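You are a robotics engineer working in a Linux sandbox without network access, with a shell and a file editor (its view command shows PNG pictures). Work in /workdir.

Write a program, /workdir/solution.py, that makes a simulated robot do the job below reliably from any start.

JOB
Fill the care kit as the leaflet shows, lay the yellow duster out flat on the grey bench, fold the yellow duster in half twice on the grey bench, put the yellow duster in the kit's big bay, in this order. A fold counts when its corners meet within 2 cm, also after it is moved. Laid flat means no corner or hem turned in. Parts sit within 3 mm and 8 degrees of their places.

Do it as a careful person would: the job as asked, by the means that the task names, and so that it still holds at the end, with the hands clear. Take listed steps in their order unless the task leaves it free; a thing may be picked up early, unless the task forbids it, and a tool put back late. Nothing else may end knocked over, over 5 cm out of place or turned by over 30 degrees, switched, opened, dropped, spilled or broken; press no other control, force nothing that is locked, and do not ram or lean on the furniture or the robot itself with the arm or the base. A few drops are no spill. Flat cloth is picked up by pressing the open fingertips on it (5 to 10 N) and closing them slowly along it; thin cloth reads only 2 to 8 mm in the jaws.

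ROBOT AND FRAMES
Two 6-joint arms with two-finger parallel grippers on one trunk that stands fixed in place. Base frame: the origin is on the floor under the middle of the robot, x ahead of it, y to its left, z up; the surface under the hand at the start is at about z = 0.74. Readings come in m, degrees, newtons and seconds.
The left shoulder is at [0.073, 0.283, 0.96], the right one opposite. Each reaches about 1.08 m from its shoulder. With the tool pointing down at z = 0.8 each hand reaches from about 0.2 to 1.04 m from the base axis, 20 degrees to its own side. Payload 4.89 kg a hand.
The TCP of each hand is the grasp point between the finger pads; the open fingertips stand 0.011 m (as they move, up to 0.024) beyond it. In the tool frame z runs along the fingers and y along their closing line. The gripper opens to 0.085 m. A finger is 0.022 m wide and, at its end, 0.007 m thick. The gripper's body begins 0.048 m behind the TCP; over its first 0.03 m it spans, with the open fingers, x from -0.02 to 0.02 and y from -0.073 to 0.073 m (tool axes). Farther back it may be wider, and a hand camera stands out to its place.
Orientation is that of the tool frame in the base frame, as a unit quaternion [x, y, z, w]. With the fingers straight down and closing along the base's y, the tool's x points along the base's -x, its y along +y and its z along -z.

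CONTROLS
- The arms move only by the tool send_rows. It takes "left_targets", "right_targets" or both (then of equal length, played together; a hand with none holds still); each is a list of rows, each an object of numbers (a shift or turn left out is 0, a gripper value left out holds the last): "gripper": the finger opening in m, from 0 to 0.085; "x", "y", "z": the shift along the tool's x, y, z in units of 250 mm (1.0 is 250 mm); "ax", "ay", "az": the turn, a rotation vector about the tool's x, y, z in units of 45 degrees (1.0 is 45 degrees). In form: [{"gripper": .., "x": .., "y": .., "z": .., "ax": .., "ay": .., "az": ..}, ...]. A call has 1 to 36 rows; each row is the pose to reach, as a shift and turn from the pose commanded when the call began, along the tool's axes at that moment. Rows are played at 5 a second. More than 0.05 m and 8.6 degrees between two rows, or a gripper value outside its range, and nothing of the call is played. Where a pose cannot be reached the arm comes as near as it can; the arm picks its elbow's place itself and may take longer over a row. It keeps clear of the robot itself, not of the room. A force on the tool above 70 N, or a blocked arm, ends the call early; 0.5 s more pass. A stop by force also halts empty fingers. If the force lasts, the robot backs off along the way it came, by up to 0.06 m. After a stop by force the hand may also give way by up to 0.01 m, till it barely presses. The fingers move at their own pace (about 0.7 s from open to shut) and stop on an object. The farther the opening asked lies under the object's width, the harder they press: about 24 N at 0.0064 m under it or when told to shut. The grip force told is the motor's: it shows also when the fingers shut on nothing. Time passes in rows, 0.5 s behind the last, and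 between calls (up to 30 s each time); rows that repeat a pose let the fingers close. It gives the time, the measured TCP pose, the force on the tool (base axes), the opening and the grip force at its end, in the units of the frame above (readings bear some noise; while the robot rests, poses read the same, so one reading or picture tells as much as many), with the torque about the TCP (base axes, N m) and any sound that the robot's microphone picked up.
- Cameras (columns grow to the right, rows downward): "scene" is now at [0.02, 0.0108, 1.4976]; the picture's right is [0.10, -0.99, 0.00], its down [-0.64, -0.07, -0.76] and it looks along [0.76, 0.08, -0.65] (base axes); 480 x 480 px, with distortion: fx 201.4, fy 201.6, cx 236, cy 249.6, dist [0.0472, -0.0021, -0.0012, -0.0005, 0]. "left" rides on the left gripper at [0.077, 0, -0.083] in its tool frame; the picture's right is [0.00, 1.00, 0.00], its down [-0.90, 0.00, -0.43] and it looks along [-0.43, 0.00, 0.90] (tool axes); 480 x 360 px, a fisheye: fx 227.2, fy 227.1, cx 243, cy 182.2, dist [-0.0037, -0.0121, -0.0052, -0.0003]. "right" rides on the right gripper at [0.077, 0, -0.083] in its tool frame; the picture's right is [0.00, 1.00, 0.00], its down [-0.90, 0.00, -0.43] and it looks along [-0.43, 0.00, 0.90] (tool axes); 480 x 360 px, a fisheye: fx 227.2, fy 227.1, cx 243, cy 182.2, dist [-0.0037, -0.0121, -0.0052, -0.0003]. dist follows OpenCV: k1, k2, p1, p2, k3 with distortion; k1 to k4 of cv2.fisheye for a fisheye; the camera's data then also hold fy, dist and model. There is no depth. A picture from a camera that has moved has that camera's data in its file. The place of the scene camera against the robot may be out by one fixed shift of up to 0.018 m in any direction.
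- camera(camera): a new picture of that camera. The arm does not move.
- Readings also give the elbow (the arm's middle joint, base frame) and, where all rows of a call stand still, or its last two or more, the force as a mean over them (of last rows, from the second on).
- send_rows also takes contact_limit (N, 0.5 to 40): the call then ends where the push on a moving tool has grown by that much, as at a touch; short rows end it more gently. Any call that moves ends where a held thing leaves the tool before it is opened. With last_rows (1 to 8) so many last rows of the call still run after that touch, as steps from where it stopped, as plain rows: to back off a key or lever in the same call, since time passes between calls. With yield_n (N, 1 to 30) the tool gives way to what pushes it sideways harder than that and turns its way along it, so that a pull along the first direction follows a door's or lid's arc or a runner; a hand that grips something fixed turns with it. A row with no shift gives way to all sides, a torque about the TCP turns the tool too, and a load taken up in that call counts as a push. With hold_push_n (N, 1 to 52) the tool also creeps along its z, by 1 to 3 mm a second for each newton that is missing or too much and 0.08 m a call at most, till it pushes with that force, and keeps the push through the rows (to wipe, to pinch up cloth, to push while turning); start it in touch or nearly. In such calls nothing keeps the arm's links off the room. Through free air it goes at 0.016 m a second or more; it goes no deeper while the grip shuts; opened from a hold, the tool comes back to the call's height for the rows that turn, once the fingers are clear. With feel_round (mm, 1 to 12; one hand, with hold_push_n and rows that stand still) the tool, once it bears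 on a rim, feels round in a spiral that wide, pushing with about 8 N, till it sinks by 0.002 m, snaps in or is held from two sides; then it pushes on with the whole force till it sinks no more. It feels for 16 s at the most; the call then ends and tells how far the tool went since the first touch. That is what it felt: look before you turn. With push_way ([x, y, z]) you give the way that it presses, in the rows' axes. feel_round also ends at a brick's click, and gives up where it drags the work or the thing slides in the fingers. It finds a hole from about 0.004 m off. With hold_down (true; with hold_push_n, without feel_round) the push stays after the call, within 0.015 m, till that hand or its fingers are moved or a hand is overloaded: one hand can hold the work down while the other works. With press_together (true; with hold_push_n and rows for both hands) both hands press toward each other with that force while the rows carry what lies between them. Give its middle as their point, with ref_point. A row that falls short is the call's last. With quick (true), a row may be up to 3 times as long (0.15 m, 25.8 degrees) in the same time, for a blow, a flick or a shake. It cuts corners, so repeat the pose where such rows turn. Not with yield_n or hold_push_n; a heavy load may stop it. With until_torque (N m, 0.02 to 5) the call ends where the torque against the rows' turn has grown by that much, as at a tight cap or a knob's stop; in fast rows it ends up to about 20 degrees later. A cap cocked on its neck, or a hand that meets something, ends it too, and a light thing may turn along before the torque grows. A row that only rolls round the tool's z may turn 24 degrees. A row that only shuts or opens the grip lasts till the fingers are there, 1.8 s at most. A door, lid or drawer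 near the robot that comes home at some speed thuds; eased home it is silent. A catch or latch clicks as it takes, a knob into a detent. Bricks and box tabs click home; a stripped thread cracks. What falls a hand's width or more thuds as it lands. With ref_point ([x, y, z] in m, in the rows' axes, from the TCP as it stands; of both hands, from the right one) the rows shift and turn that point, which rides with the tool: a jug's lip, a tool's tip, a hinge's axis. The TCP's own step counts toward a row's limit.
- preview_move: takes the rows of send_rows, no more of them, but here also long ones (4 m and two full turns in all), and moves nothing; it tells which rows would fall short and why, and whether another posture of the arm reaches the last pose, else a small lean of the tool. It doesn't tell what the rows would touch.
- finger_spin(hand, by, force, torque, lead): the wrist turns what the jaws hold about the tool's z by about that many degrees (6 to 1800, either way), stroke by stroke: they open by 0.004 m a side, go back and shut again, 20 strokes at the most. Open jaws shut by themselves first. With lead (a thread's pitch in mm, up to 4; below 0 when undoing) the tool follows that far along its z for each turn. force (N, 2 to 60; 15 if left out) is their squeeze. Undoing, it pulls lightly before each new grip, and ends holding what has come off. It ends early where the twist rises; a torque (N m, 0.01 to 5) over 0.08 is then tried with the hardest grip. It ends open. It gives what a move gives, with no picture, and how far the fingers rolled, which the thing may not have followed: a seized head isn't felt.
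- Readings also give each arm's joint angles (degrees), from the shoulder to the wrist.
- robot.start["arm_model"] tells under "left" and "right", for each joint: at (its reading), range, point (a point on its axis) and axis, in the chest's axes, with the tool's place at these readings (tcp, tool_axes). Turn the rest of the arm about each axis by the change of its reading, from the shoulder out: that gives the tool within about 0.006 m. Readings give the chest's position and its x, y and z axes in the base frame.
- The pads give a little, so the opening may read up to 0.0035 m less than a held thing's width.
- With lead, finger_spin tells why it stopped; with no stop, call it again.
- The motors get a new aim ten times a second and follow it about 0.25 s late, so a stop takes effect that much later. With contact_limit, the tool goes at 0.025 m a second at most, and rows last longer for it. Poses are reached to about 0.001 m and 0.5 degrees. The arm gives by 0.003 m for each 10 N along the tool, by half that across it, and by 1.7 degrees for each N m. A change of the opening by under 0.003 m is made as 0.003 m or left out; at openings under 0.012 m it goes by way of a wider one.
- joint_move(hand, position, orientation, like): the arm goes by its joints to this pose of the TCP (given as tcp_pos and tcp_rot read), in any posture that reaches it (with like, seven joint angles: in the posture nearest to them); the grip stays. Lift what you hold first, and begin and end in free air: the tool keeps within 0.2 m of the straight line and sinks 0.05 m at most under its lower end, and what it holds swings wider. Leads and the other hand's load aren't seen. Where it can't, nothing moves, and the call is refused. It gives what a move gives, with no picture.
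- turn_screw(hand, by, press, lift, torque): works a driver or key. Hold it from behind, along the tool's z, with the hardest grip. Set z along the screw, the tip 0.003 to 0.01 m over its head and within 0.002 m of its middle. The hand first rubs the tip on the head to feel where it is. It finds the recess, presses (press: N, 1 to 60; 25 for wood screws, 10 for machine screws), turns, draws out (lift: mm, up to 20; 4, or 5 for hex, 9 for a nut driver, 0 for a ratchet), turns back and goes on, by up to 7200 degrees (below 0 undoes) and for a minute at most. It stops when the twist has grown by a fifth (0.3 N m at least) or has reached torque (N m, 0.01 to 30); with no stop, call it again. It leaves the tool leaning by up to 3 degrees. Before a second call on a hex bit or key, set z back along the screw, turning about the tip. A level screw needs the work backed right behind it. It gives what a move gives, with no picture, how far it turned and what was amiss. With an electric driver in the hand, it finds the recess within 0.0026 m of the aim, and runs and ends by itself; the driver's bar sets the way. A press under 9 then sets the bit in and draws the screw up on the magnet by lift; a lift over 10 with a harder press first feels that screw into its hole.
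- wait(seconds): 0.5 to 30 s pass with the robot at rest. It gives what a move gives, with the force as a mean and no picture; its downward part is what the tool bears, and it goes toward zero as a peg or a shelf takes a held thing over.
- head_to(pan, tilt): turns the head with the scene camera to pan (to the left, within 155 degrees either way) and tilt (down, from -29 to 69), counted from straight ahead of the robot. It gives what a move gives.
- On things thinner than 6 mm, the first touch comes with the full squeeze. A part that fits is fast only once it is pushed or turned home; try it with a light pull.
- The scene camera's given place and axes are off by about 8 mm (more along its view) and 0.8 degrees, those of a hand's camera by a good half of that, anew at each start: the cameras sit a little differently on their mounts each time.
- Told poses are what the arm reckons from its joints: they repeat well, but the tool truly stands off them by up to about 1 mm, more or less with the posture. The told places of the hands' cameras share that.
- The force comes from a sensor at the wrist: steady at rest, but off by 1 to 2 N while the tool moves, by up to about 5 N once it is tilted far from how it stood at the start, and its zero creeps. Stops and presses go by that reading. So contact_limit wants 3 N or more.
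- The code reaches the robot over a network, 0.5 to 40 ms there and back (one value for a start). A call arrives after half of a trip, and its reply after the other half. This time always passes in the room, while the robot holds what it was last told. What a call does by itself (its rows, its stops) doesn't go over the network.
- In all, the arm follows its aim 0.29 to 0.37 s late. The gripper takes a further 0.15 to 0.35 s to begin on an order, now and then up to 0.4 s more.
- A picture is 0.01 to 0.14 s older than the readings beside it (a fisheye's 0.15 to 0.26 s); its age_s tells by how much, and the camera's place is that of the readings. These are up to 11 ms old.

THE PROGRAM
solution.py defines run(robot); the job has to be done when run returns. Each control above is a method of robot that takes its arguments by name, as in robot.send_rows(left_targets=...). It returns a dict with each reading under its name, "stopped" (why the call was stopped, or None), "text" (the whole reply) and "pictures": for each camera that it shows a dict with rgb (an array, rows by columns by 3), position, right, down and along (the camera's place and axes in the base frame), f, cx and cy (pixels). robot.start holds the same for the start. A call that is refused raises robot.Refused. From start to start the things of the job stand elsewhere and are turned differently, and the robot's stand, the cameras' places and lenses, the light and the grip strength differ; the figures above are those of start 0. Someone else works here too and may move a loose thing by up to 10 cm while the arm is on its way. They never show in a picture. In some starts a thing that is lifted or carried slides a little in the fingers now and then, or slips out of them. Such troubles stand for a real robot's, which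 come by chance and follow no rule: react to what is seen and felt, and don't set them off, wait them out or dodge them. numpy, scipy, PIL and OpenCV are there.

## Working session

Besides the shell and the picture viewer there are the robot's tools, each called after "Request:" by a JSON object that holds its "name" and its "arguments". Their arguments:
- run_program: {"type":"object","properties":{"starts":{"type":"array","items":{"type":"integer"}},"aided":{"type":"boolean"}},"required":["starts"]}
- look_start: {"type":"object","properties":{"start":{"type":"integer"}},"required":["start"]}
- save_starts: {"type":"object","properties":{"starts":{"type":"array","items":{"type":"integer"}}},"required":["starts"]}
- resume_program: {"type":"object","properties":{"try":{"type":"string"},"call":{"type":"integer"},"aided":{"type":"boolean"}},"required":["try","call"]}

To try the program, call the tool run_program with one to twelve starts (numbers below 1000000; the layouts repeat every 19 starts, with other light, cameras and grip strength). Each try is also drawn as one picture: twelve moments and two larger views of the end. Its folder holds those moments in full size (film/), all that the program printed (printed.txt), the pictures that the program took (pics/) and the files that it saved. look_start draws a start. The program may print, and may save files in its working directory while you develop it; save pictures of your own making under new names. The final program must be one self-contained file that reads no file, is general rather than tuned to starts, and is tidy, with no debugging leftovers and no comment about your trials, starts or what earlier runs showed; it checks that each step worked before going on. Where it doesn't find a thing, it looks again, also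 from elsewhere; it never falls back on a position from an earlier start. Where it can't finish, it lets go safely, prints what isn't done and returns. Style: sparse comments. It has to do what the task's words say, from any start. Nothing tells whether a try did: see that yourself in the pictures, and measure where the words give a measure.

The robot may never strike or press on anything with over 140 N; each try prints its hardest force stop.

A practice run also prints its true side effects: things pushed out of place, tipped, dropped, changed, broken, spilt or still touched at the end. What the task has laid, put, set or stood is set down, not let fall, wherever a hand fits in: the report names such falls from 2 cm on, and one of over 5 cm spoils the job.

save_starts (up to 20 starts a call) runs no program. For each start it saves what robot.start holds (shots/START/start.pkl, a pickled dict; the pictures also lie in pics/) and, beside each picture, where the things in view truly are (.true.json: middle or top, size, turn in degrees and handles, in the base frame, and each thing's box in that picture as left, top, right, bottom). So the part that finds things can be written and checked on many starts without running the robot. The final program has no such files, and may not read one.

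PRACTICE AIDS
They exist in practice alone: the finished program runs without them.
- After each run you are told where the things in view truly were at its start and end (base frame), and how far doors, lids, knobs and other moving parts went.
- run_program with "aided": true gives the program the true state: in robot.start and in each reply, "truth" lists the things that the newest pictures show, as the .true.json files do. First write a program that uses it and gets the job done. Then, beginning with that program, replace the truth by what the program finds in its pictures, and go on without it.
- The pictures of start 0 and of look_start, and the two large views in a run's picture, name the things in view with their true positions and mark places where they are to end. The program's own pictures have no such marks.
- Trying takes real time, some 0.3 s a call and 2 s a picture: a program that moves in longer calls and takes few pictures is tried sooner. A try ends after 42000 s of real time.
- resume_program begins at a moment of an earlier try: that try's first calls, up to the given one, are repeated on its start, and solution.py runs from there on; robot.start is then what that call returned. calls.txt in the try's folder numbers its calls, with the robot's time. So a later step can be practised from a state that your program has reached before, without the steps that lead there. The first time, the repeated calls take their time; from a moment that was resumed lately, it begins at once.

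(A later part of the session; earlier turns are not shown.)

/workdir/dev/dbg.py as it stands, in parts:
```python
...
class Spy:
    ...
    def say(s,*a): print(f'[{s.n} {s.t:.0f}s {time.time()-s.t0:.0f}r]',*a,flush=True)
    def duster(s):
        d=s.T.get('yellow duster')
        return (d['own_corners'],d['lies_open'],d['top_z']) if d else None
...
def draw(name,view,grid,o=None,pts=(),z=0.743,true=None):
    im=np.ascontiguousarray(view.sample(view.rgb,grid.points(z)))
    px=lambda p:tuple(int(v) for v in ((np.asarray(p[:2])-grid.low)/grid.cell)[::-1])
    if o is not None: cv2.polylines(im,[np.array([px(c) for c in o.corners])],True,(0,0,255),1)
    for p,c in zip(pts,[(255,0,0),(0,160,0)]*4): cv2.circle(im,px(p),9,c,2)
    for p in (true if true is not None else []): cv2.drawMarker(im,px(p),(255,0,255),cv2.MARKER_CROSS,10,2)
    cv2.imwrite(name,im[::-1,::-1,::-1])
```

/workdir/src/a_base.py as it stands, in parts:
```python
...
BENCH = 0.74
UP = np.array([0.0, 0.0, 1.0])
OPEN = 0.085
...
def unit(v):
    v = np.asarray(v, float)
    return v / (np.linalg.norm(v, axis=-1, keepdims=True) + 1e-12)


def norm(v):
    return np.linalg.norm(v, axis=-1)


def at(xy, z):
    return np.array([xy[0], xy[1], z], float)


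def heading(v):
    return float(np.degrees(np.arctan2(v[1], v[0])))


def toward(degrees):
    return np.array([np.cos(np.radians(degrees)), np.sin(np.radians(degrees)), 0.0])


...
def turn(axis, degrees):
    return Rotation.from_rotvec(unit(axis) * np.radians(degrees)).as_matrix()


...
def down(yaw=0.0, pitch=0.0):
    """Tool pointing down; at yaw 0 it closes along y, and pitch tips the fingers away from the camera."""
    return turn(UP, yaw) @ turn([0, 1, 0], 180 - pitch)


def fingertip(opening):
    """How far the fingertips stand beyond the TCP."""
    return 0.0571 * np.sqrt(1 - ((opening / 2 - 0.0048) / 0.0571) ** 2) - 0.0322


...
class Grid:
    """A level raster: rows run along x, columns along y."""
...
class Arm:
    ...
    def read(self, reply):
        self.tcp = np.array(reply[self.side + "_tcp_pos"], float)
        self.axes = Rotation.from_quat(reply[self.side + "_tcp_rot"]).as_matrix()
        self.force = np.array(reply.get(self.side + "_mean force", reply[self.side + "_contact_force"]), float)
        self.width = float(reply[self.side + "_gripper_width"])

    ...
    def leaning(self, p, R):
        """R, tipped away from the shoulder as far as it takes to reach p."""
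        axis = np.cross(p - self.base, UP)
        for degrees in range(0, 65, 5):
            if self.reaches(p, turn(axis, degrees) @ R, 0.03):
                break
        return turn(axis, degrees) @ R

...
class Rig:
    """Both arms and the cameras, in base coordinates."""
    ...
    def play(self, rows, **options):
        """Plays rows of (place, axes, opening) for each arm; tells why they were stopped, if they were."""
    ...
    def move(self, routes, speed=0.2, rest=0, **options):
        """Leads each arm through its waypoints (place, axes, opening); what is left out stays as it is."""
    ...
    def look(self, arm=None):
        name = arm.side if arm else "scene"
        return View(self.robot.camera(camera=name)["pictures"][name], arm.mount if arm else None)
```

```bash
cd /workdir; cat dev/mk.sh dev/dbg.py dev/exp1.py dev/exp2.py dev/sheet.py dev/lib0.py dev/tr.py
```

```text
#!/bin/bash
# dev build: sources + experiment
cd /workdir; (cat src/*.py; echo; echo "import sys; sys.path.insert(0,'/workdir/dev')"; cat dev/$1) > solution.py; python3 -m py_compile solution.py
import os,time,pickle,numpy as np,cv2
import sys,traceback
LOG=None
def quiet(f):
    def run(robot):
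        sys.stdout=open('log.txt','w',buffering=1)
        try: f(robot)
        except Exception: traceback.print_exc(file=sys.stdout)
        sys.stdout=sys.__stdout__
    return run
np.set_printoptions(precision=4,suppress=True,linewidth=200)
class Spy:
    def __init__(s,robot):
        s._r=robot; s.start=robot.start; s.Refused=robot.Refused; s.T={}; s.n=0; s.t=robot.start.get('time',0); s.t0=time.time(); s._up(robot.start); s.log=[]
    def _up(s,r):
        for t in r.get('truth') or []: s.T[t['name']]=t
    def __getattr__(s,k):
        f=getattr(s._r,k)
        def g(**kw):
            r=f(**kw); s.n+=1; s.t=r.get('time',s.t); s.reply=r
            if k=='camera':
                s._up(r); c=kw['camera']; s.log.append((s.n,c,r.get('truth')))
                pickle.dump(s.log,open('truthlog.pkl','wb'))
            else: s.last=r
            import re
            tx=' | '.join(l for l in r['text'].split('\n') if l.strip() and not re.match(r"(time|left_|right_|chest|head pan|(left|right) joints allow)",l))
            if k!='camera' and tx and 'as much as was asked' not in tx: print(f'   [{s.n}] {k}:',tx[:330])
            return r
        return g
    def say(s,*a): print(f'[{s.n} {s.t:.0f}s {time.time()-s.t0:.0f}r]',*a,flush=True)
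    def duster(s):
        d=s.T.get('yellow duster')
        return (d['own_corners'],d['lies_open'],d['top_z']) if d else None
def startno(): return int(os.getcwd().split('start')[-1].split('_')[0])
def draw(name,view,grid,o=None,pts=(),z=0.743,true=None):
    im=np.ascontiguousarray(view.sample(view.rgb,grid.points(z)))
    px=lambda p:tuple(int(v) for v in ((np.asarray(p[:2])-grid.low)/grid.cell)[::-1])
    if o is not None: cv2.polylines(im,[np.array([px(c) for c in o.corners])],True,(0,0,255),1)
    for p,c in zip(pts,[(255,0,0),(0,160,0)]*4): cv2.circle(im,px(p),9,c,2)
    for p in (true if true is not None else []): cv2.drawMarker(im,px(p),(255,0,255),cv2.MARKER_CROSS,10,2)
    cv2.imwrite(name,im[::-1,::-1,::-1])
from dbg import *
def pinch(rig,spots):
    rig.move({a:[(at(a.p,max(a.p[2],0.90)),),(at(p,0.88),R,PINCH),(at(p,BENCH+fingertip(PINCH)+0.012),)] for a,(p,R) in spots.items()})
    rig.play({a:[(a.p,a.R,g) for g in [PINCH]*9+[0.027,0.02,0.013,0,0]] for a in spots},hold_push_n=7)
    for a in spots: print('  pinch',a.side,a.tcp,a.force,a.width,rig.robot.last[a.side+'_finger_force'])
    rig.move({a:[(a.p+0.03*UP,None,0.0)] for a in spots},speed=0.08)
    rig.settle(*spots)
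    rig.robot.say('w',[a.width for a in spots])
    return [a.width>0.001 for a in spots]
def pairs(o):
    n=len(o.corners); out=[]
    for i in range(n):
        j=(i+1)%n; L=norm(o.after[i]); u=unit(o.after[i]); inw=np.array([-u[1],u[0]])
        qi,qj=o.squareness(i),o.squareness(j)
        if L<0.16 or L>SIDE+0.03: continue
        ins=lambda a:0.022/np.tan(np.radians(np.clip(a,35,90))/2)*0.5+0.011
        p,q=o.corners[i]+u*ins(o.angles[i])+inw*0.011,o.corners[j]-u*ins(o.angles[j])+inw*0.011
        if max(qi,qj)>0.3: out.append((1+max(qi,qj)*min(L/SIDE,1)**2+(L>SIDE-0.03)*(0.5+min(qi,qj)),p,q,True))
    for i,j in itertools.combinations(range(n),2):
        if max(o.angles[i],o.angles[j])>150: continue
        p,q=[o.corners[k]+0.022*unit(unit(o.after[k])+unit(o.before[k])) for k in (i,j)]
        if norm(p-q)>0.11: out.append((min(norm(p-q),0.3)+0.1*(o.squareness(i)+o.squareness(j)),p,q,False))
    return sorted(out,key=lambda t:-t[0])
def run(robot):
    spy=Spy(robot); rig=Rig(spy); L,R=rig.arms
    bx,by,_=spy.T['grey bench']['top']; front=bx-0.34
    grid=Grid([front-0.03,by-0.32],[front+0.42,by+0.24],0.001)
    def park(a): return (at([0.42,a.sign*0.42+by*0.5],1.05),down(),OPEN)
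    def top():
        a=L if by>0 else R; p=at([front+0.22,by],1.08)
        rig.move({b:[(at(b.p,max(b.p[2],0.95)),)] for b in rig.arms})
        rig.move({a:[(p,a.leaning(p,down()),OPEN)],rig.other(a):[park(rig.other(a))]},rest=2)
        v=rig.look(a); return v,Outline(v.sample(yellowness(v),grid.points(0.743))>0.5,grid)
    for it in range(5):
        v,o=top(); spy.say('it',it,'area',round(o.area/SIDE**2,3),spy.duster())
        ch=None
        for s,p,q,hem in pairs(o):
            if p[1]<q[1]: p,q=q,p
            for p,q in ((p,q),(q,p)):
                yaw=heading(p-q)-90; yaw=wrap(yaw)
                if abs(yaw)<=110 and L.reaches(at(p,0.88),down(yaw)) and R.reaches(at(q,0.88),down(yaw)): ch=(s,p,q,hem,yaw); break
            if ch: break
        draw(f'top{it}.png',v,grid,o,ch[1:3] if ch else (),true=spy.duster()[0])
        if spy.duster()[1]>0.97 or it==4: break
        s,p,q,hem,yaw=ch; print('  choice',ch,o.angles.round())
        rig.move({a:[(at(x,1.0)+[0,a.sign*0.05,0],a.leaning(at(x,1.0),down(yaw)))] for a,x in ((L,p),(R,q))})
        ok=pinch(rig,{L:(p,down(yaw)),R:(q,down(yaw))})
        if not all(ok):
            rig.move({a:[(None,None,0.04)] for a in rig.arms}); continue
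        D=norm(p-q); mid=(p+q)/2
        def pose(x,z,D,yaw=0,y=None):
            y=by-max(0,D/2-0.15) if y is None else y
            o={}
            for a in rig.arms:
                P=at([x,y],z)+a.sign*D/2*toward(yaw+90); o[a]=(P,a.leaning(P,down(yaw)))
            return o
        def route(*ps): return {a:[x[a] for x in ps] for a in rig.arms}
        rig.move(route(pose(mid[0],0.92,D,yaw,mid[1]),pose(front+0.1,1.12,D,yaw/2),pose(front+0.06,1.14,D)))
        if not hem:
            st=rig.move({a:[(a.p+[0,a.sign*(0.44-D)/2,0],)] for a in rig.arms},speed=0.05,contact_limit=3)
            rig.settle(L,R); D=norm(L.p-R.p)-0.015; spy.say('taut',D,L.force,R.force)
        rig.look(); print('  hang',spy.duster())
        rig.move(route(pose(front-0.03,1.14,D),pose(front-0.03,0.88,D)))
        rig.move(route(pose(front+0.1,0.82,D),pose(front+0.27,0.79,D),pose(front+0.31,0.772,D)),speed=0.12)
        rig.look(); spy.say('laid',L.width,R.width,L.force,R.force,spy.duster())
        rig.move({a:[(None,None,0.03),(a.p+0.06*UP,)] for a in rig.arms},speed=0.1)
from dbg import *
@quiet
def run(robot):
    spy=Spy(robot); rig=Rig(spy); L,R=rig.arms
    print(L.wrist,L.length)
    rig.move({a:[(at([0.5,a.sign*0.3],0.95),down())] for a in rig.arms})
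    for yaw in (0,90,-90):
      for z in (0.78,0.9,1.1):
        for y in (0.08,0.26):
            rows=[L.row(at([x,y],z),down(yaw),0.03) for x in np.arange(0.45,0.2,-0.02)]
            r=robot.preview_move(left_targets=rows); print(yaw,z,y,r['text'][:300].replace('\n',' '))
    V=[((0.034,0.008),(0.034,0.024)),((0.03,0.0),(0.05,0.012)),((0.04,0.03),(0.026,0.006))]
    for var in V:
        rig.look(); c=np.array(spy.duster()[0]); spy.say(var,spy.duster())
        cl,cr=c[2],c[1]; u=unit(at(cl-cr,0)); inw=np.cross(u,UP)
        sp={}
        for a,cc,(w,d) in zip(rig.arms,(cl,cr),var):
            sp[a]=(cc+inw*d-a.sign*u*0.013,down(heading(inw)-a.sign*90),w)
        rig.move({a:[(at(p,0.86),Rr,w),(at(p,BENCH+fingertip(w)+0.008),)] for a,(p,Rr,w) in sp.items()})
        rig.play({a:[(a.p,a.R,w)]*8 for a,(p,Rr,w) in sp.items()},hold_push_n=7); rig.look(L); rig.look(R)
        rig.play({a:[(a.p,a.R,g) for g in list(np.linspace(w,0.013,4))+[0,0]] for a,(p,Rr,w) in sp.items()},hold_push_n=7)
        spy.say([(a.tcp,a.width,a.force) for a in rig.arms]); rig.look(L); rig.look(R); print(spy.duster())
        rig.move({a:[(a.p+0.05*UP,)] for a in rig.arms},speed=0.08,quick=False); rig.settle(L,R); rig.look(L); rig.look(R); spy.say([(a.tcp,a.width) for a in rig.arms],spy.duster())
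        rig.move({a:[(at(a.p,BENCH+0.029),),(None,None,0.03),(at(a.p,0.86),)] for a in rig.arms},speed=0.08)
    rig.look(); spy.say(spy.duster())
import sys
from PIL import Image, ImageDraw
# usage: sheet.py out cols scale [r] files...
out=sys.argv[1]; cols=int(sys.argv[2]); sc=float(sys.argv[3]); fs=sys.argv[4:]
rot=fs[0]=='r'
if rot: fs=fs[1:]
ims=[Image.open(f).convert('RGB') for f in fs]
if rot: ims=[i.rotate(180) if 'scene' not in f else i for i,f in zip(ims,fs)]
ims=[i.resize((int(i.width*sc),int(i.height*sc)),Image.LANCZOS) for i in ims]
w=max(i.width for i in ims); h=max(i.height for i in ims)
W=Image.new('RGB',(w*cols,h*((len(ims)+cols-1)//cols)))
for k,im in enumerate(ims):
    ImageDraw.Draw(im).text((3,3),'/'.join(fs[k].split('/')[-3:]).replace('pics/',''),fill=(0,255,255))
    W.paste(im,((k%cols)*w,(k//cols)*h))
W.save(out)
import numpy as np, cv2
from scipy.spatial.transform import Rotation as Rot, Slerp
DOWN=np.array([[-1.,0,0],[0,1,0],[0,0,-1]])
def rz(d): return Rot.from_euler('z',d,degrees=True).as_matrix()
def ry(d): return Rot.from_euler('y',d,degrees=True).as_matrix()
def rx(d): return Rot.from_euler('x',d,degrees=True).as_matrix()
def down(yaw=0,pitch=0): return rz(yaw)@ry(-pitch)@DOWN
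class Bot:
    def __init__(s,robot):
        s.r=robot; s.last=robot.start
    def pose(s,h):
        return np.array(s.last[h+'_tcp_pos'],float),Rot.from_quat(s.last[h+'_tcp_rot']).as_matrix()
    def row(s,h,p,R,g=None):
        p0,R0=s.pose(h)
        d=R0.T@(np.asarray(p)-p0)/0.25; a=np.degrees(Rot.from_matrix(R0.T@R).as_rotvec())/45
        r=dict(x=float(d[0]),y=float(d[1]),z=float(d[2]),ax=float(a[0]),ay=float(a[1]),az=float(a[2]))
        if g is not None: r['gripper']=float(g)
        return r
    def path(s,h,p,R=None,step=0.04,astep=8,n=None):
        p0,R0=s.pose(h); R=R0 if R is None else R; p=np.asarray(p,float)
        rv=Rot.from_matrix(R@R0.T).as_rotvec()
        if n is None: n=max(1,int(np.ceil(max(np.linalg.norm(p-p0)/step,np.degrees(np.linalg.norm(rv))/astep))))
        return [(p0+(p-p0)*k/n,Rot.from_rotvec(rv*k/n).as_matrix()@R0) for k in range(1,n+1)]
    def play(s,paths,**kw):
        n=max(len(v) for v in paths.values())
        for a in range(0,n,36):
            args={h+'_targets':[s.row(h,*v[min(k,len(v)-1)]) for k in range(a,min(n,a+36))] for h,v in paths.items()}
            s.last=s.r.send_rows(**args,**kw)
            if s.last['stopped']: print('stopped',s.last['stopped']); break
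        return s.last
    def move(s,h,p,R=None,g=None,step=0.04,astep=8,**kw):
        return s.play({h:[(a,b,g) for a,b in s.path(h,p,R,step,astep)]},**kw)
    def grip(s,h,g,n=1,**kw):
        p,R=s.pose(h); return s.play({h:[(p,R,g)]*n},**kw)
    def pic(s,c):
        r=s.r.camera(camera=c); return r['pictures'][c]

class Cam:
    def __init__(s,p):
        s.rgb=np.asarray(p['rgb']) if 'rgb' in p else None
        s.pos=np.array(p['position'],float)
        R=np.array([p['right'],p['down'],p['along']],float).T
        u,_,v=np.linalg.svd(R); s.R=u@v
        s.fx,s.fy,s.cx,s.cy=p['f'],p.get('fy',p['f']),p['cx'],p['cy']
        s.k=np.array(p['dist'],float); s.fish=p['model']=='fisheye'
    def project(s,P):
        q=(np.asarray(P,float)-s.pos)@s.R
        x,y,z=q[...,0],q[...,1],q[...,2]; k=s.k
        if s.fish:
            r=np.hypot(x,y)+1e-12; t=np.arctan2(r,z); t=np.minimum(t,1.6); t2=t*t
            m=t*(1+t2*(k[0]+t2*(k[1]+t2*(k[2]+t2*k[3]))))/r
            a,b=x*m,y*m
        else:
            z=np.maximum(z,1e-3); x,y=x/z,y/z; r2=np.minimum(x*x+y*y,9)
            m=1+r2*(k[0]+r2*(k[1]+r2*k[4]))
            a=x*m+2*k[2]*x*y+k[3]*(r2+2*x*x); b=y*m+k[2]*(r2+2*y*y)+2*k[3]*x*y
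        return np.stack([s.fx*a+s.cx,s.fy*b+s.cy],-1)
    def rays(s,uv):
        uv=np.asarray(uv,float); a=(uv[...,0]-s.cx)/s.fx; b=(uv[...,1]-s.cy)/s.fy; k=s.k
        if s.fish:
            d=np.hypot(a,b)+1e-12; t=d.copy()
            for _ in range(8):
                t2=t*t; t=np.minimum(d/(1+t2*(k[0]+t2*(k[1]+t2*(k[2]+t2*k[3])))),1.6)
            q=np.stack([np.sin(t)*a/d,np.sin(t)*b/d,np.cos(t)],-1)
        else:
            x,y=a.copy(),b.copy()
            for _ in range(10):
                r2=x*x+y*y; m=1+r2*(k[0]+r2*(k[1]+r2*k[4]))
                x,y=(a-2*k[2]*x*y-k[3]*(r2+2*x*x))/m,(b-k[2]*(r2+2*y*y)-2*k[3]*x*y)/m
            q=np.stack([x,y,np.ones_like(x)],-1); q/=np.linalg.norm(q,axis=-1,keepdims=True)
        return q@s.R.T
    def hit(s,uv,z):
        d=s.rays(uv); return s.pos+d*((z-s.pos[2])/d[...,2])[...,None]
    def ortho(s,x0,x1,y0,y1,z,res=0.001,img=None):
        xs=np.arange(x1,x0,-res); ys=np.arange(y1,y0,-res)
        P=np.stack(np.broadcast_arrays(xs[:,None],ys[None,:],z),-1)
        uv=s.project(P).astype(np.float32)
        return cv2.remap(s.rgb if img is None else img,uv[...,0],uv[...,1],cv2.INTER_LINEAR)
def load(f):
    import json
    from PIL import Image
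    f=f.replace('.png','')
    p=json.load(open(f+'.json')); p['rgb']=np.array(Image.open(f+'.png').convert('RGB')); return Cam(p)
def save(f,im): cv2.imwrite(f,im[...,::-1] if im.ndim==3 else im)
def thing(b,n):
    for t in b.last.get('truth') or []:
        if t['name']==n: return t
def snap(b,c='scene'):
    r=b.r.camera(camera=c); tr=r.get('truth') or []
    if isinstance(tr,dict): tr=tr['things']
    for t in tr:
        if t['name']=='yellow duster':
            print(c,'t',r.get('time'),t['own_corners'],t['lies_open'],t['top_z']); return t
def brief(r,h):
    print(' ',h,r['time'],r[h+'_tcp_pos'],'F',r[h+'_contact_force'],'w',r[h+'_gripper_width'],r[h+'_finger_force'],r['stopped'])
def pinch(b,h,xy,yaw,w=0.04,z=0.74,push=7,top=0.06):
    R=down(yaw)
    b.move(h,[xy[0],xy[1],z+0.024+top],R,w)
    b.move(h,[xy[0],xy[1],z+0.024+0.008],R,w,step=0.02)
    r=b.move(h,[xy[0],xy[1],z+0.01],R,w,step=0.004,contact_limit=4); brief(r,h)
    p,R=b.pose(h)
    r=b.play({h:[(p,R,g) for g in [w,w]+list(np.linspace(w,0,9)[1:])+[0]]},hold_push_n=push); brief(r,h); print(r['text'][:200])
    return r
def yellow(rgb):
    f=cv2.GaussianBlur(rgb.astype(np.float32),(0,0),0.6); r,g,b=f[...,0],f[...,1],f[...,2]
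    return ((g-b>0.22*g+8)&(g-b>0.66*(r-b))&(r>0.85*g)).astype(np.uint8)
def cloth_top(c,x0,x1,y0,y1,z=0.745,res=0.001):
    m=c.ortho(x0,x1,y0,y1,z,res,yellow(c.rgb)*255)>127
    m=cv2.morphologyEx(m.astype(np.uint8),cv2.MORPH_OPEN,np.ones((5,5)))
    cs,_=cv2.findContours(m,cv2.RETR_EXTERNAL,cv2.CHAIN_APPROX_NONE)
    k=max(cs,key=cv2.contourArea)[:,0].astype(float)
    return np.stack([x1-k[:,1]*res,y1-k[:,0]*res],1)
def both(b,l,r,step=0.04,astep=8,**kw):
    n=max(len(b.path('left',*l[:2],step,astep)),len(b.path('right',*r[:2],step,astep)))
    return b.play({'left':b.path('left',*l[:2],n=n),'right':b.path('right',*r[:2],n=n)},**kw)
import json,numpy as np
def truth(i):
    d={}
    for c in ['scene','left','right']:
        t=json.load(open(f'/workdir/shots/{i}/pics/000_{c}.true.json'))['things']
        for o in t: d[o['name']]=o
    return d
```

```bash
cd /workdir/runs/008_start2/pics; python3 /workdir/dev/sheet.py /workdir/dev/a.png 6 0.66 081_left.png 085_left.png 089_left.png 082_right.png 086_right.png 090_right.png 095_left.png 099_left.png 103_left.png 096_right.png 100_right.png 104_right.png 109_left.png 112_left.png 117_left.png 110_right.png 113_right.png 118_right.png
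```

```text
(no output)
```

View /workdir/dev/a.png

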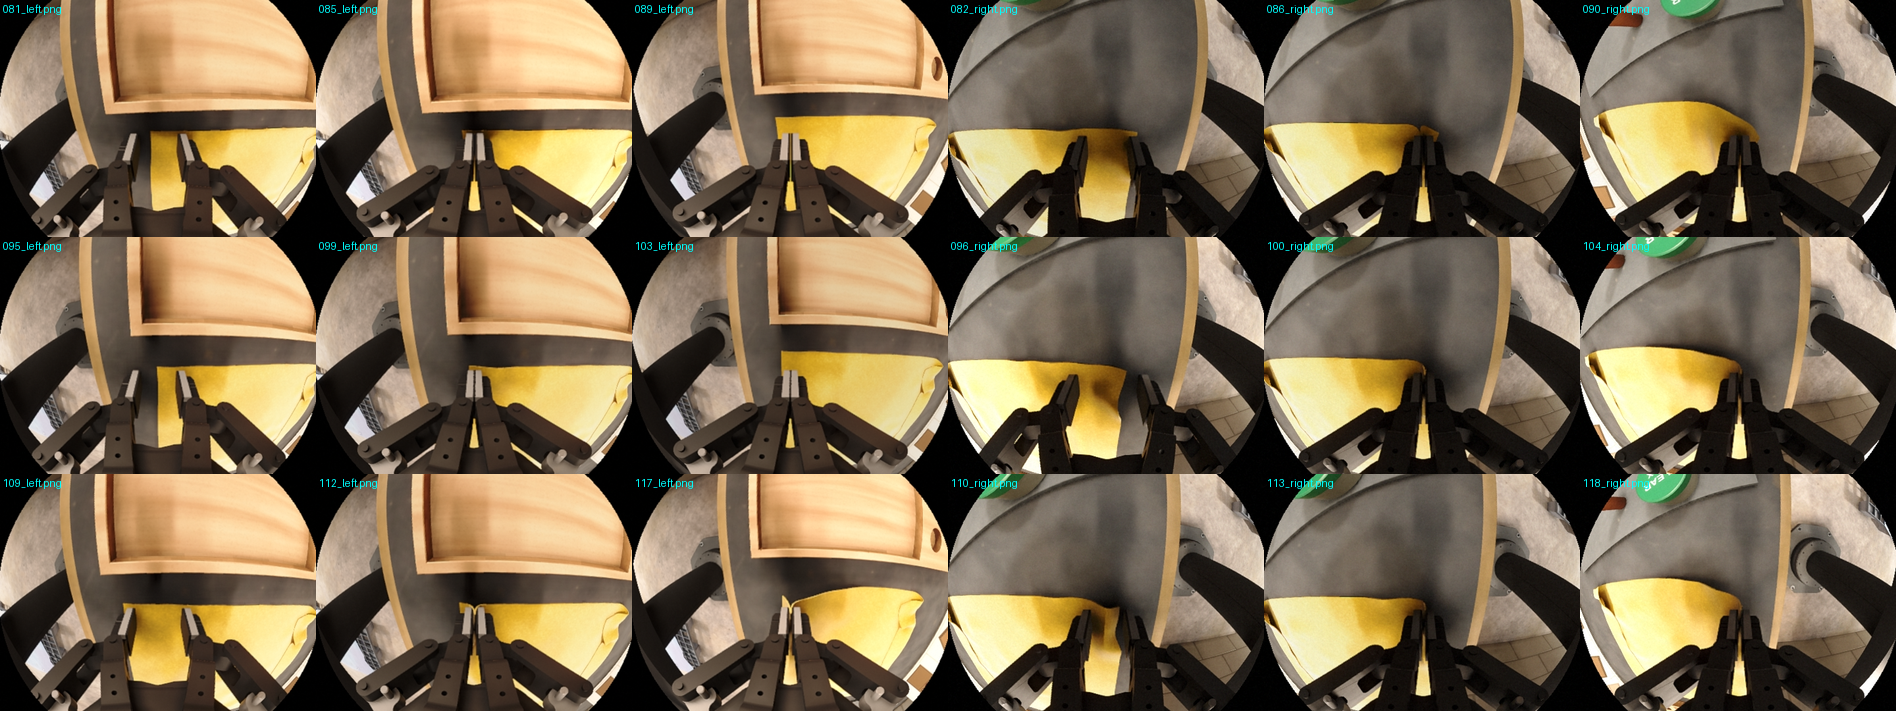

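```bash
cd /workdir/runs; ls 007_start8 007_start8/pics; python3 /workdir/dev/sheet.py /workdir/dev/a.png 10 0.34 $(for s in 0 1 2 3 4 5 6 7 8 9 10 12; do for k in 0 1 2 3 4; do f=007_start$s/top$k.png; [ -f $f ] && echo $f || echo 007_start$s/top0.png; done; done)
```

```text
007_start8:
calls.txt
film
film.png
pics
printed.txt
solution.py
top0.png
truthlog.pkl

007_start8/pics:
000_left.json
000_left.png
000_right.json
000_right.png
000_scene.json
000_scene.png
003_left.json
003_left.png
```

View /workdir/dev/a.png

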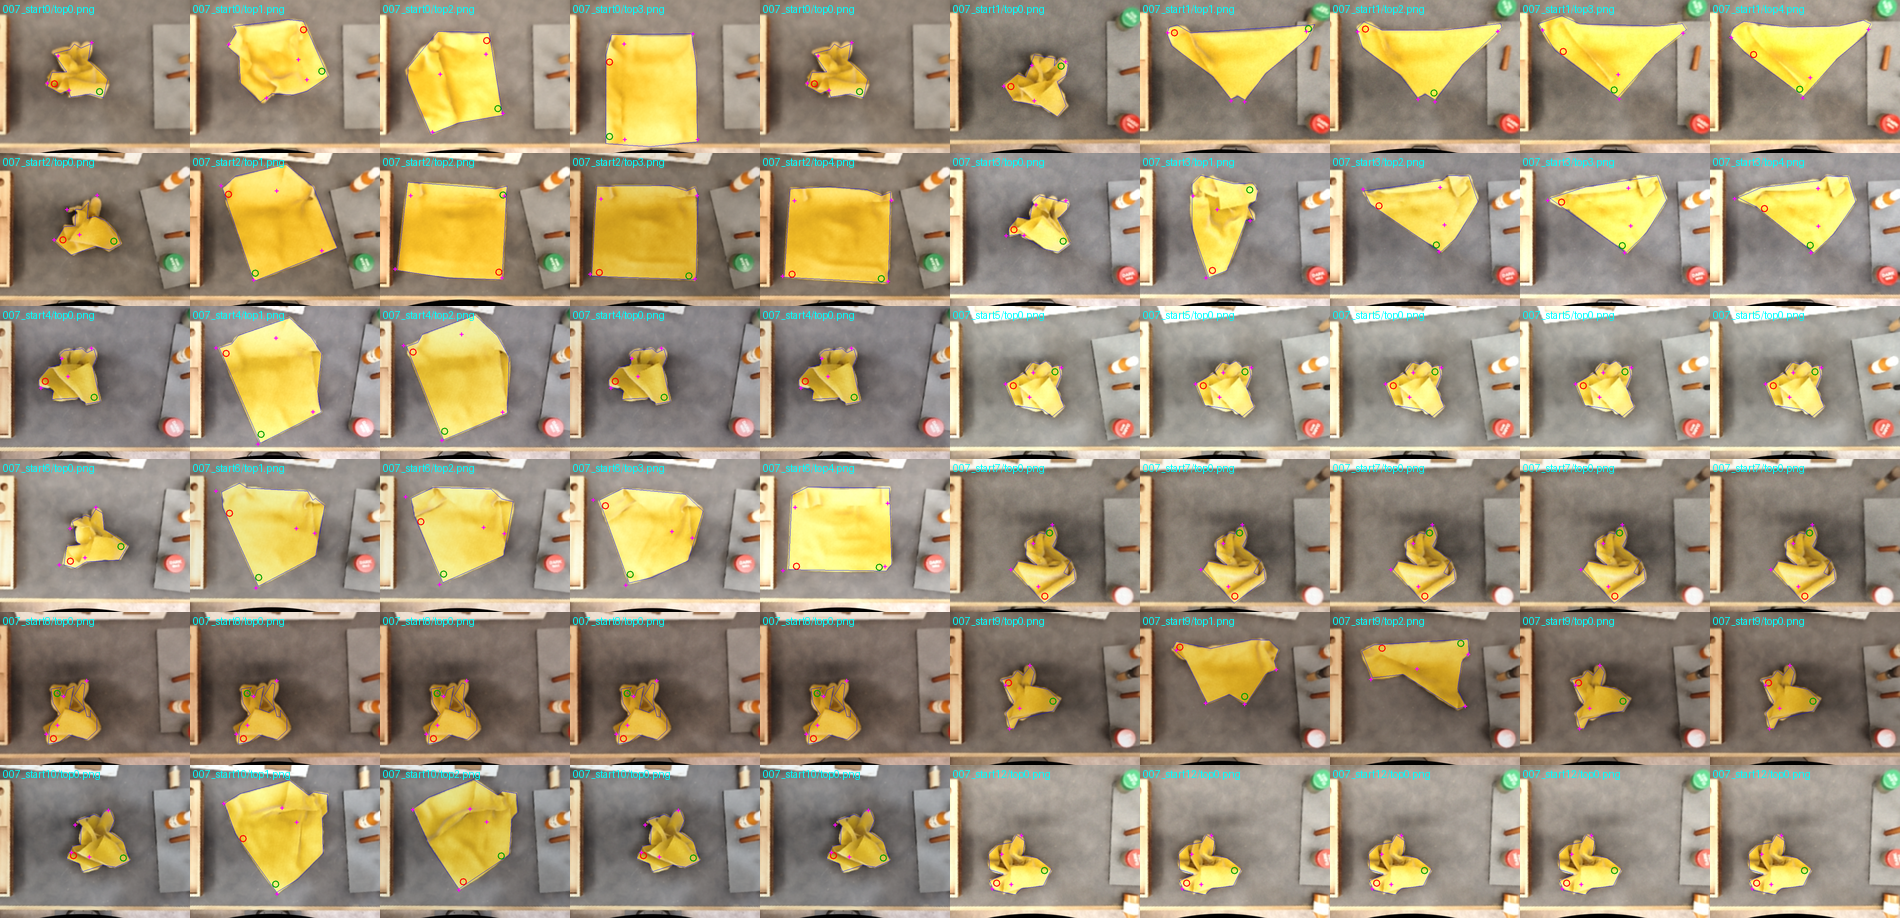

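```bash
cd /workdir; cat > dev/exp3.py <<'EOF'
from dbg import *
def pinch(rig,spots,w=0.03,push=7):
    rig.move({a:[(at(a.p,max(a.p[2],0.88)),),(at(p,0.86),R,w),(at(p,BENCH+fingertip(w)+0.008),)] for a,(p,R) in spots.items()})
    rig.play({a:[(a.p,a.R,g) for g in [w]*7+list(np.linspace(w,0.013,4))[1:]+[0,0]] for a in spots},hold_push_n=push)
    rig.move({a:[(a.p+0.01*UP,None,0.0)] for a in spots},speed=0.05)
    rig.robot.say('pinch',[(a.tcp,a.width) for a in spots])
def release(rig,arms,w=0.03):
    rig.move({a:[(at(a.p,BENCH+0.028),)] for a in arms},speed=0.05)
    rig.move({a:[(at(a.p,BENCH+0.026),None,w)] for a in arms},rest=1)
    rig.move({a:[(at(a.p,0.88),)] for a in arms},speed=0.12)
def pair(rig,mid,z,D,yaw=0,splay=0):
    o={}
    for a in rig.arms:
        P=at(mid,z)+a.sign*D/2*toward(yaw+90); o[a]=(P,a.leaning(P,turn(toward(yaw),-a.sign*splay)@down(yaw-a.sign*90)))
    return o
def route(*ps): return {a:[x[a] for x in ps] for a in ps[0]}
def show(spy,rig,name,grid,front,by):
    L,R=rig.arms; p=at([front+0.22,by],1.08)
    rig.move({b:[(at(b.p,max(b.p[2],0.95)),)] for b in rig.arms})
    rig.move({L:[(p,L.leaning(p,down()),OPEN)],R:[(at([0.45,-0.4],1.0),down())]},rest=2)
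    v=rig.look(L); draw(name+'.png',v,grid,true=spy.duster()[0]); spy.say(name,spy.duster())
    return np.array(spy.duster()[0])
def quad(c):
    c=c[np.argsort(c[:,0])]; n=c[:2][np.argsort(-c[:2,1])]; f=c[2:][np.argsort(-c[2:,1])]
    return n[0],n[1],f[0],f[1]
@quiet
def run(robot):
    spy=Spy(robot); rig=Rig(spy); L,R=rig.arms
    bx,by=.745,.01; front=bx-.34
    grid=Grid([front-0.03,by-0.25],[front+0.42,by+0.25],0.001)
    rig.look(); nl,nr,fl,fr=quad(np.array(spy.duster()[0]))
    u=unit(at(nl-nr,0)); inw=np.cross(u,UP); yaw=heading(inw)
    p,q=nl+inw*0.023-u*0.014,nr+inw*0.023+u*0.014
    pinch(rig,{L:(p,down(yaw-90)),R:(q,down(yaw+90))})
    D=norm(p-q); mid=(p+q)/2
    rig.move(route(pair(rig,mid+[0.05,0,0],0.9,D,yaw),pair(rig,[front+0.33,by],1.10,D)),rest=4)
    rig.look(); spy.say('hang',spy.duster())
    rig.move(route(pair(rig,[front+0.34,by],1.07,D),pair(rig,[front+0.09,by],0.80,D),pair(rig,[front+0.05,by],0.785,D)),speed=0.12)
    rig.look(); spy.say('laid',spy.duster())
    release(rig,rig.arms)
    nl,nr,fl,fr=quad(show(spy,rig,'flat',grid,front,by))
    ml,mr=(nl+fl)/2,(nr+fr)/2; u=unit(at(ml-mr,0)); yaw=heading(u)-90
    p,q=ml-u*0.014,mr+u*0.014; D=norm(p-q); mid=(p+q)/2
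    pinch(rig,{L:(p,down(yaw-90)),R:(q,down(yaw+90))})
    rig.move(route(pair(rig,mid,0.95,D,yaw)),speed=0.12,rest=4); rig.look(); spy.say('hang',spy.duster())
    rig.move(route(pair(rig,[front+0.1,by],0.94,D),pair(rig,[front+0.25,by],0.79,D),pair(rig,[front+0.28,by],0.78,D)),speed=0.1)
    rig.look(); spy.say('laid',spy.duster())
    release(rig,rig.arms,0.02)
    show(spy,rig,'fold1',grid,front,by)
EOF
dev/mk.sh exp3.py
```

```text
(no output)
```

Request:
{"name": "resume_program", "arguments": {"try": "007_start2", "call": 42, "aided": true}}

```text
start 2: the program ran to its end; ended at 111 s after 4 calls; force stops 0; side effects: duster is still touched; picture: runs/009_start2/film.png
truly, at the start (base frame, m): green wax tin middle [0.511, -0.24, 0.766], turned 22.0 degrees; red wax tin middle [0.444, -0.337, 0.764], turned 176.0 degrees; oil bottle middle [0.732, -0.236, 0.79], turned -5.0 degrees; cream filler stick middle [0.514, -0.383, 0.783], turned -76.0 degrees; orange filler stick middle [0.52, -0.326, 0.783], turned -76.0 degrees; brown filler stick middle [0.586, -0.238, 0.783], turned -76.0 degrees; black filler stick middle [0.591, -0.3, 0.783], turned -76.0 degrees; round wax brush middle [0.699, -0.319, 0.788], turned 16.0 degrees; yellow duster middle [0.604, -0.014, 0.762], its own corners [[0.658, 0.052, 0.741], [0.701, -0.037, 0.741], [0.585, 0.015, 0.797], [0.57, 0.09, 0.741]], 20% lying open; grey bench top [0.745, 0.01, 0.74], turned -90.0 degrees; kit's big bay top [0.544, 0.335, 0.746], turned -90.0 degrees; polish parts board middle [0.601, -0.298, 0.744], turned -76.0 degrees; care kit tray middle [0.605, 0.335, 0.751], turned -90.0 degrees; care kit leaflet middle [0.915, 0.045, 0.873], turned -95.0 degrees
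truly, at the end (base frame, m): green wax tin middle [0.511, -0.24, 0.766], turned 22.0 degrees; red wax tin middle [0.444, -0.337, 0.764], turned 176.0 degrees; oil bottle middle [0.732, -0.236, 0.79], turned -5.0 degrees; cream filler stick middle [0.514, -0.383, 0.783], turned -76.0 degrees; orange filler stick middle [0.52, -0.326, 0.783], turned -76.0 degrees; brown filler stick middle [0.586, -0.238, 0.783], turned -76.0 degrees; black filler stick middle [0.591, -0.3, 0.783], turned -76.0 degrees; round wax brush middle [0.699, -0.319, 0.788], turned 16.0 degrees; yellow duster middle [0.596, 0.019, 0.743], its own corners [[0.68, -0.137, 0.763], [0.466, -0.116, 0.741], [0.46, 0.184, 0.741], [0.675, 0.149, 0.743]], 81% lying open; grey bench top [0.745, 0.01, 0.74], turned -90.0 degrees; kit's big bay top [0.544, 0.335, 0.746], turned -90.0 degrees; care kit tray middle [0.605, 0.335, 0.751], turned -90.0 degrees; polish parts board middle [0.601, -0.298, 0.744], turned -76.0 degrees; care kit leaflet middle [0.915, 0.045, 0.873], turned -95.0 degrees
```

```bash
cd /workdir; cat runs/009_start2/log.txt | cut -c1-260; tail -8 runs/009_start2/calls.txt | cut -c1-200
```

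```text
   [4] send_rows: stopped in row 1 (left hand): the held thing left the tool; the commanded pose is now the measured one
Traceback (most recent call last):
  File "/workdir/dev/dbg.py", line 7, in run
    try: f(robot)
         ~^^^^^^^
  File "solution.py", line 314, in run
    pinch(rig,{L:(p,down(yaw-90)),R:(q,down(yaw+90))})
    ~~~~~^^^^^^^^^^^^^^^^^^^^^^^^^^^^^^^^^^^^^^^^^^^^^
  File "solution.py", line 285, in pinch
    rig.move({a:[(a.p+0.01*UP,None,0.0)] for a in spots},speed=0.05)
    ~~~~~~~~^^^^^^^^^^^^^^^^^^^^^^^^^^^^^^^^^^^^^^^^^^^^^^^^^^^^^^^^
  File "solution.py", line 227, in move
    raise Trouble(stopped)
<run_path>.Trouble: stopped in row 1 (left hand): the held thing left the tool; the commanded pose is now the measured one
39 93.7 s send_rows
40 96.0 s send_rows
41 99.5 s send_rows
42 99.5 s camera
43 99.5 s camera
44 103.7 s send_rows
45 110.3 s send_rows
46 111.2 s send_rows
```

```bash
cd /workdir; cat > dev/exp4.py <<'EOF'
from dbg import *
@quiet
def run(robot):
    spy=Spy(robot); rig=Rig(spy); L,R=rig.arms
    def quad(c):
        c=c[np.argsort(c[:,0])]; n=c[:2][np.argsort(-c[:2,1])]; f=c[2:][np.argsort(-c[2:,1])]
        return n[0],n[1],f[0],f[1]
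    V=[(0.03,0.023,7,4),(0.03,0.023,7,8),(0.04,0.028,7,4),(0.03,0.10,7,4),(0.03,0.13,5,4),(0.022,0.16,7,3),(0.03,0.07,10,4),(0.04,0.11,7,4),(0.05,0.15,7,5)]
    for w,d,push,n in V:
        rig.look(); nl,nr,fl,fr=quad(np.array(spy.duster()[0]))
        sp={}
        for a,c,f in ((L,nl,fl),(R,nr,fr)):
            u=unit(at(nl-nr,0)); inw=np.cross(u,UP)
            sp[a]=(c+inw*d-a.sign*u*(0.014 if d<0.05 else 0.03),down(heading(inw)-a.sign*90))
        rig.move({a:[(at(a.p,max(a.p[2],0.84)),),(at(p,0.84),Rr,w),(at(p,BENCH+fingertip(w)+0.008),)] for a,(p,Rr) in sp.items()})
        rig.play({a:[(a.p,a.R,w)]*7 for a in sp},hold_push_n=push); f=[(a.tcp[2],a.force[2]) for a in sp]; rig.look(L); rig.look(R)
        rig.play({a:[(a.p,a.R,g) for g in list(np.linspace(w,0.013,n))[1:]+[0,0]] for a in sp},hold_push_n=push)
        w1=[a.width for a in sp]
        for k in range(2): rig.move({a:[(at(a.p,0.79),None,0.0)] for a in sp},speed=0.05,quick=False)
        rig.look(L); rig.look(R)
        spy.say((w,d,push,n),f,w1,[a.width for a in sp])
        rig.move({a:[(at(a.p,BENCH+0.027),)] for a in sp},speed=0.05,quick=False)
        rig.move({a:[(at(a.p,BENCH+0.0245),None,w)] for a in sp},rest=1,quick=False)
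        rig.move({a:[(at(a.p,0.84),)] for a in sp},speed=0.12,quick=False)
EOF
dev/mk.sh exp4.py
```

```text
(no output)
```

Request:
{"name": "resume_program", "arguments": {"try": "007_start2", "call": 42, "aided": true}}

```text
start 2: the program ran to its end; ended at 254 s after 117 calls; force stops 0; side effects: none; picture: runs/010_start2/film.png
truly, at the start (base frame, m): green wax tin middle [0.511, -0.24, 0.766], turned 22.0 degrees; red wax tin middle [0.444, -0.337, 0.764], turned 176.0 degrees; oil bottle middle [0.732, -0.236, 0.79], turned -5.0 degrees; cream filler stick middle [0.514, -0.383, 0.783], turned -76.0 degrees; orange filler stick middle [0.52, -0.326, 0.783], turned -76.0 degrees; brown filler stick middle [0.586, -0.238, 0.783], turned -76.0 degrees; black filler stick middle [0.591, -0.3, 0.783], turned -76.0 degrees; round wax brush middle [0.699, -0.319, 0.788], turned 16.0 degrees; yellow duster middle [0.604, -0.014, 0.762], its own corners [[0.658, 0.052, 0.741], [0.701, -0.037, 0.741], [0.585, 0.015, 0.797], [0.57, 0.09, 0.741]], 20% lying open; grey bench top [0.745, 0.01, 0.74], turned -90.0 degrees; kit's big bay top [0.544, 0.335, 0.746], turned -90.0 degrees; polish parts board middle [0.601, -0.298, 0.744], turned -76.0 degrees; care kit tray middle [0.605, 0.335, 0.751], turned -90.0 degrees; care kit leaflet middle [0.915, 0.045, 0.873], turned -95.0 degrees
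truly, at the end (base frame, m): green wax tin middle [0.511, -0.24, 0.766], turned 22.0 degrees; red wax tin middle [0.444, -0.337, 0.764], turned 176.0 degrees; oil bottle middle [0.732, -0.236, 0.79], turned -5.0 degrees; cream filler stick middle [0.514, -0.383, 0.783], turned -76.0 degrees; orange filler stick middle [0.52, -0.326, 0.783], turned -76.0 degrees; brown filler stick middle [0.586, -0.238, 0.783], turned -76.0 degrees; black filler stick middle [0.591, -0.3, 0.783], turned -76.0 degrees; round wax brush middle [0.699, -0.319, 0.788], turned 16.0 degrees; yellow duster middle [0.545, -0.011, 0.744], its own corners [[0.57, -0.178, 0.752], [0.403, -0.136, 0.741], [0.446, 0.172, 0.741], [0.63, 0.096, 0.743]], 74% lying open; grey bench top [0.745, 0.01, 0.74], turned -90.0 degrees; kit's big bay top [0.544, 0.335, 0.746], turned -90.0 degrees; polish parts board middle [0.601, -0.298, 0.744], turned -76.0 degrees; care kit tray middle [0.605, 0.335, 0.751], turned -90.0 degrees; care kit leaflet middle [0.915, 0.045, 0.873], turned -95.0 degrees
```

```bash
cd /workdir; cat runs/010_start2/log.txt | cut -c1-260; cd runs/010_start2/pics; python3 /workdir/dev/sheet.py /workdir/dev/a.png 8 0.5 $(ls *_left.png *_right.png | sort | tail -36)
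```

```text
   [7] send_rows: stopped in row 3 (left hand): the held thing left the tool; the commanded pose is now the measured one
[10 115s 71r] (0.03, 0.023, 7, 4) [(np.float64(0.7651), np.float64(3.75)), (np.float64(0.7651), np.float64(4.2))] [0.0, 0.0044] [0.0, 0.002]
   [20] send_rows: stopped in row 3 (left hand): the held thing left the tool; the commanded pose is now the measured one
[23 132s 154r] (0.03, 0.023, 7, 8) [(np.float64(0.765), np.float64(4.26)), (np.float64(0.765), np.float64(4.34))] [0.0, 0.002] [0.0, 0.002]
[36 149s 240r] (0.04, 0.028, 7, 4) [(np.float64(0.7641), np.float64(4.24)), (np.float64(0.764), np.float64(4.42))] [0.0024, 0.0028] [0.0024, 0.0028]
[49 168s 336r] (0.03, 0.1, 7, 4) [(np.float64(0.7648), np.float64(4.93)), (np.float64(0.7646), np.float64(5.03))] [0.0, 0.0076] [0.0, 0.0016]
[62 182s 407r] (0.03, 0.13, 5, 4) [(np.float64(0.765), np.float64(2.52)), (np.float64(0.765), np.float64(3.31))] [0.0, 0.002] [0.0, 0.002]
[75 195s 474r] (0.022, 0.16, 7, 3) [(np.float64(0.7655), np.float64(4.82)), (np.float64(0.7655), np.float64(4.67))] [0.0, 0.008] [0.0, 0.0076]
   [85] send_rows: stopped in row 3 (left hand): the held thing left the tool; the commanded pose is now the measured one
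[88 213s 576r] (0.03, 0.07, 10, 4) [(np.float64(0.7648), np.float64(8.43)), (np.float64(0.7648), np.float64(8.26))] [0.0, 0.0032] [0.0, 0.002]
[101 230s 683r] (0.04, 0.11, 7, 4) [(np.float64(0.764), np.float64(3.91)), (np.float64(0.7636), np.float64(3.95))] [0.002, 0.0032] [0.002, 0.0032]
[114 249s 790r] (0.05, 0.15, 7, 5) [(np.float64(0.7624), np.float64(5.37)), (np.float64(0.7622), np.float64(6.02))] [0.0024, 0.0024] [0.0024, 0.0024]
```

View /workdir/dev/a.png

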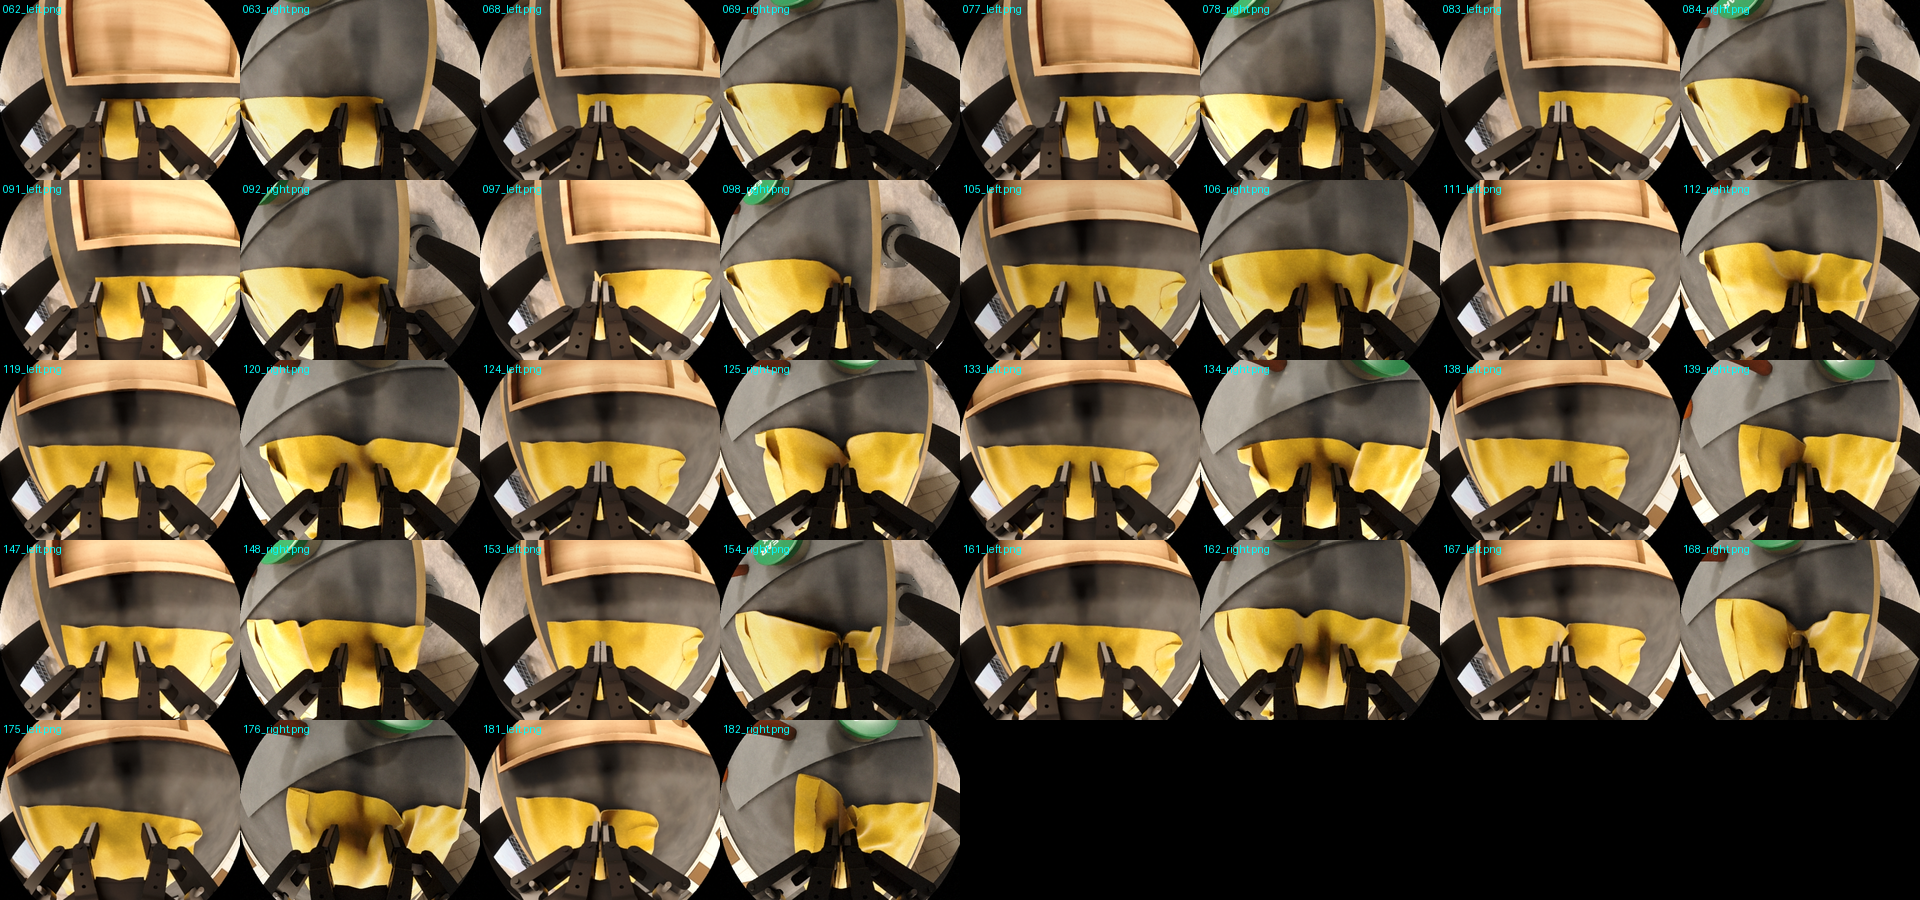

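```bash
cd /workdir; python3 - <<'EOF'
s=open('dev/exp3.py').read()
s=s.replace("w=0.03,push=7","w=0.044,push=7").replace("inw*0.023","inw*0.03")
s=s.replace('''def release(rig,arms,w=0.03):
    rig.move({a:[(at(a.p,BENCH+0.028),)] for a in arms},speed=0.05)
    rig.move({a:[(at(a.p,BENCH+0.026),None,w)] for a in arms},rest=1)
    rig.move({a:[(at(a.p,0.88),)] for a in arms},speed=0.12)''','''def release(rig,arms,d,z=0.028,w=0.04,sweep=0.02):
    rig.move({a:[(at(a.p,BENCH+z),)] for a in arms},speed=0.05)
    for a in arms: rig.look(a)
    rig.move({a:[(None,None,w),(a.p+d*sweep,)] for a in arms},speed=0.05)
    for a in arms: rig.look(a)
    rig.move({a:[(at(a.p,0.88),)] for a in arms},speed=0.12)''')
s=s.replace("release(rig,rig.arms)","release(rig,rig.arms,toward(180),sweep=0)").replace("release(rig,rig.arms,0.02)","release(rig,rig.arms,toward(0),0.032,0.03,0.04)")
open('dev/exp3.py','w').write(s)
EOF
dev/mk.sh exp3.py
```

```text
(no output)
```

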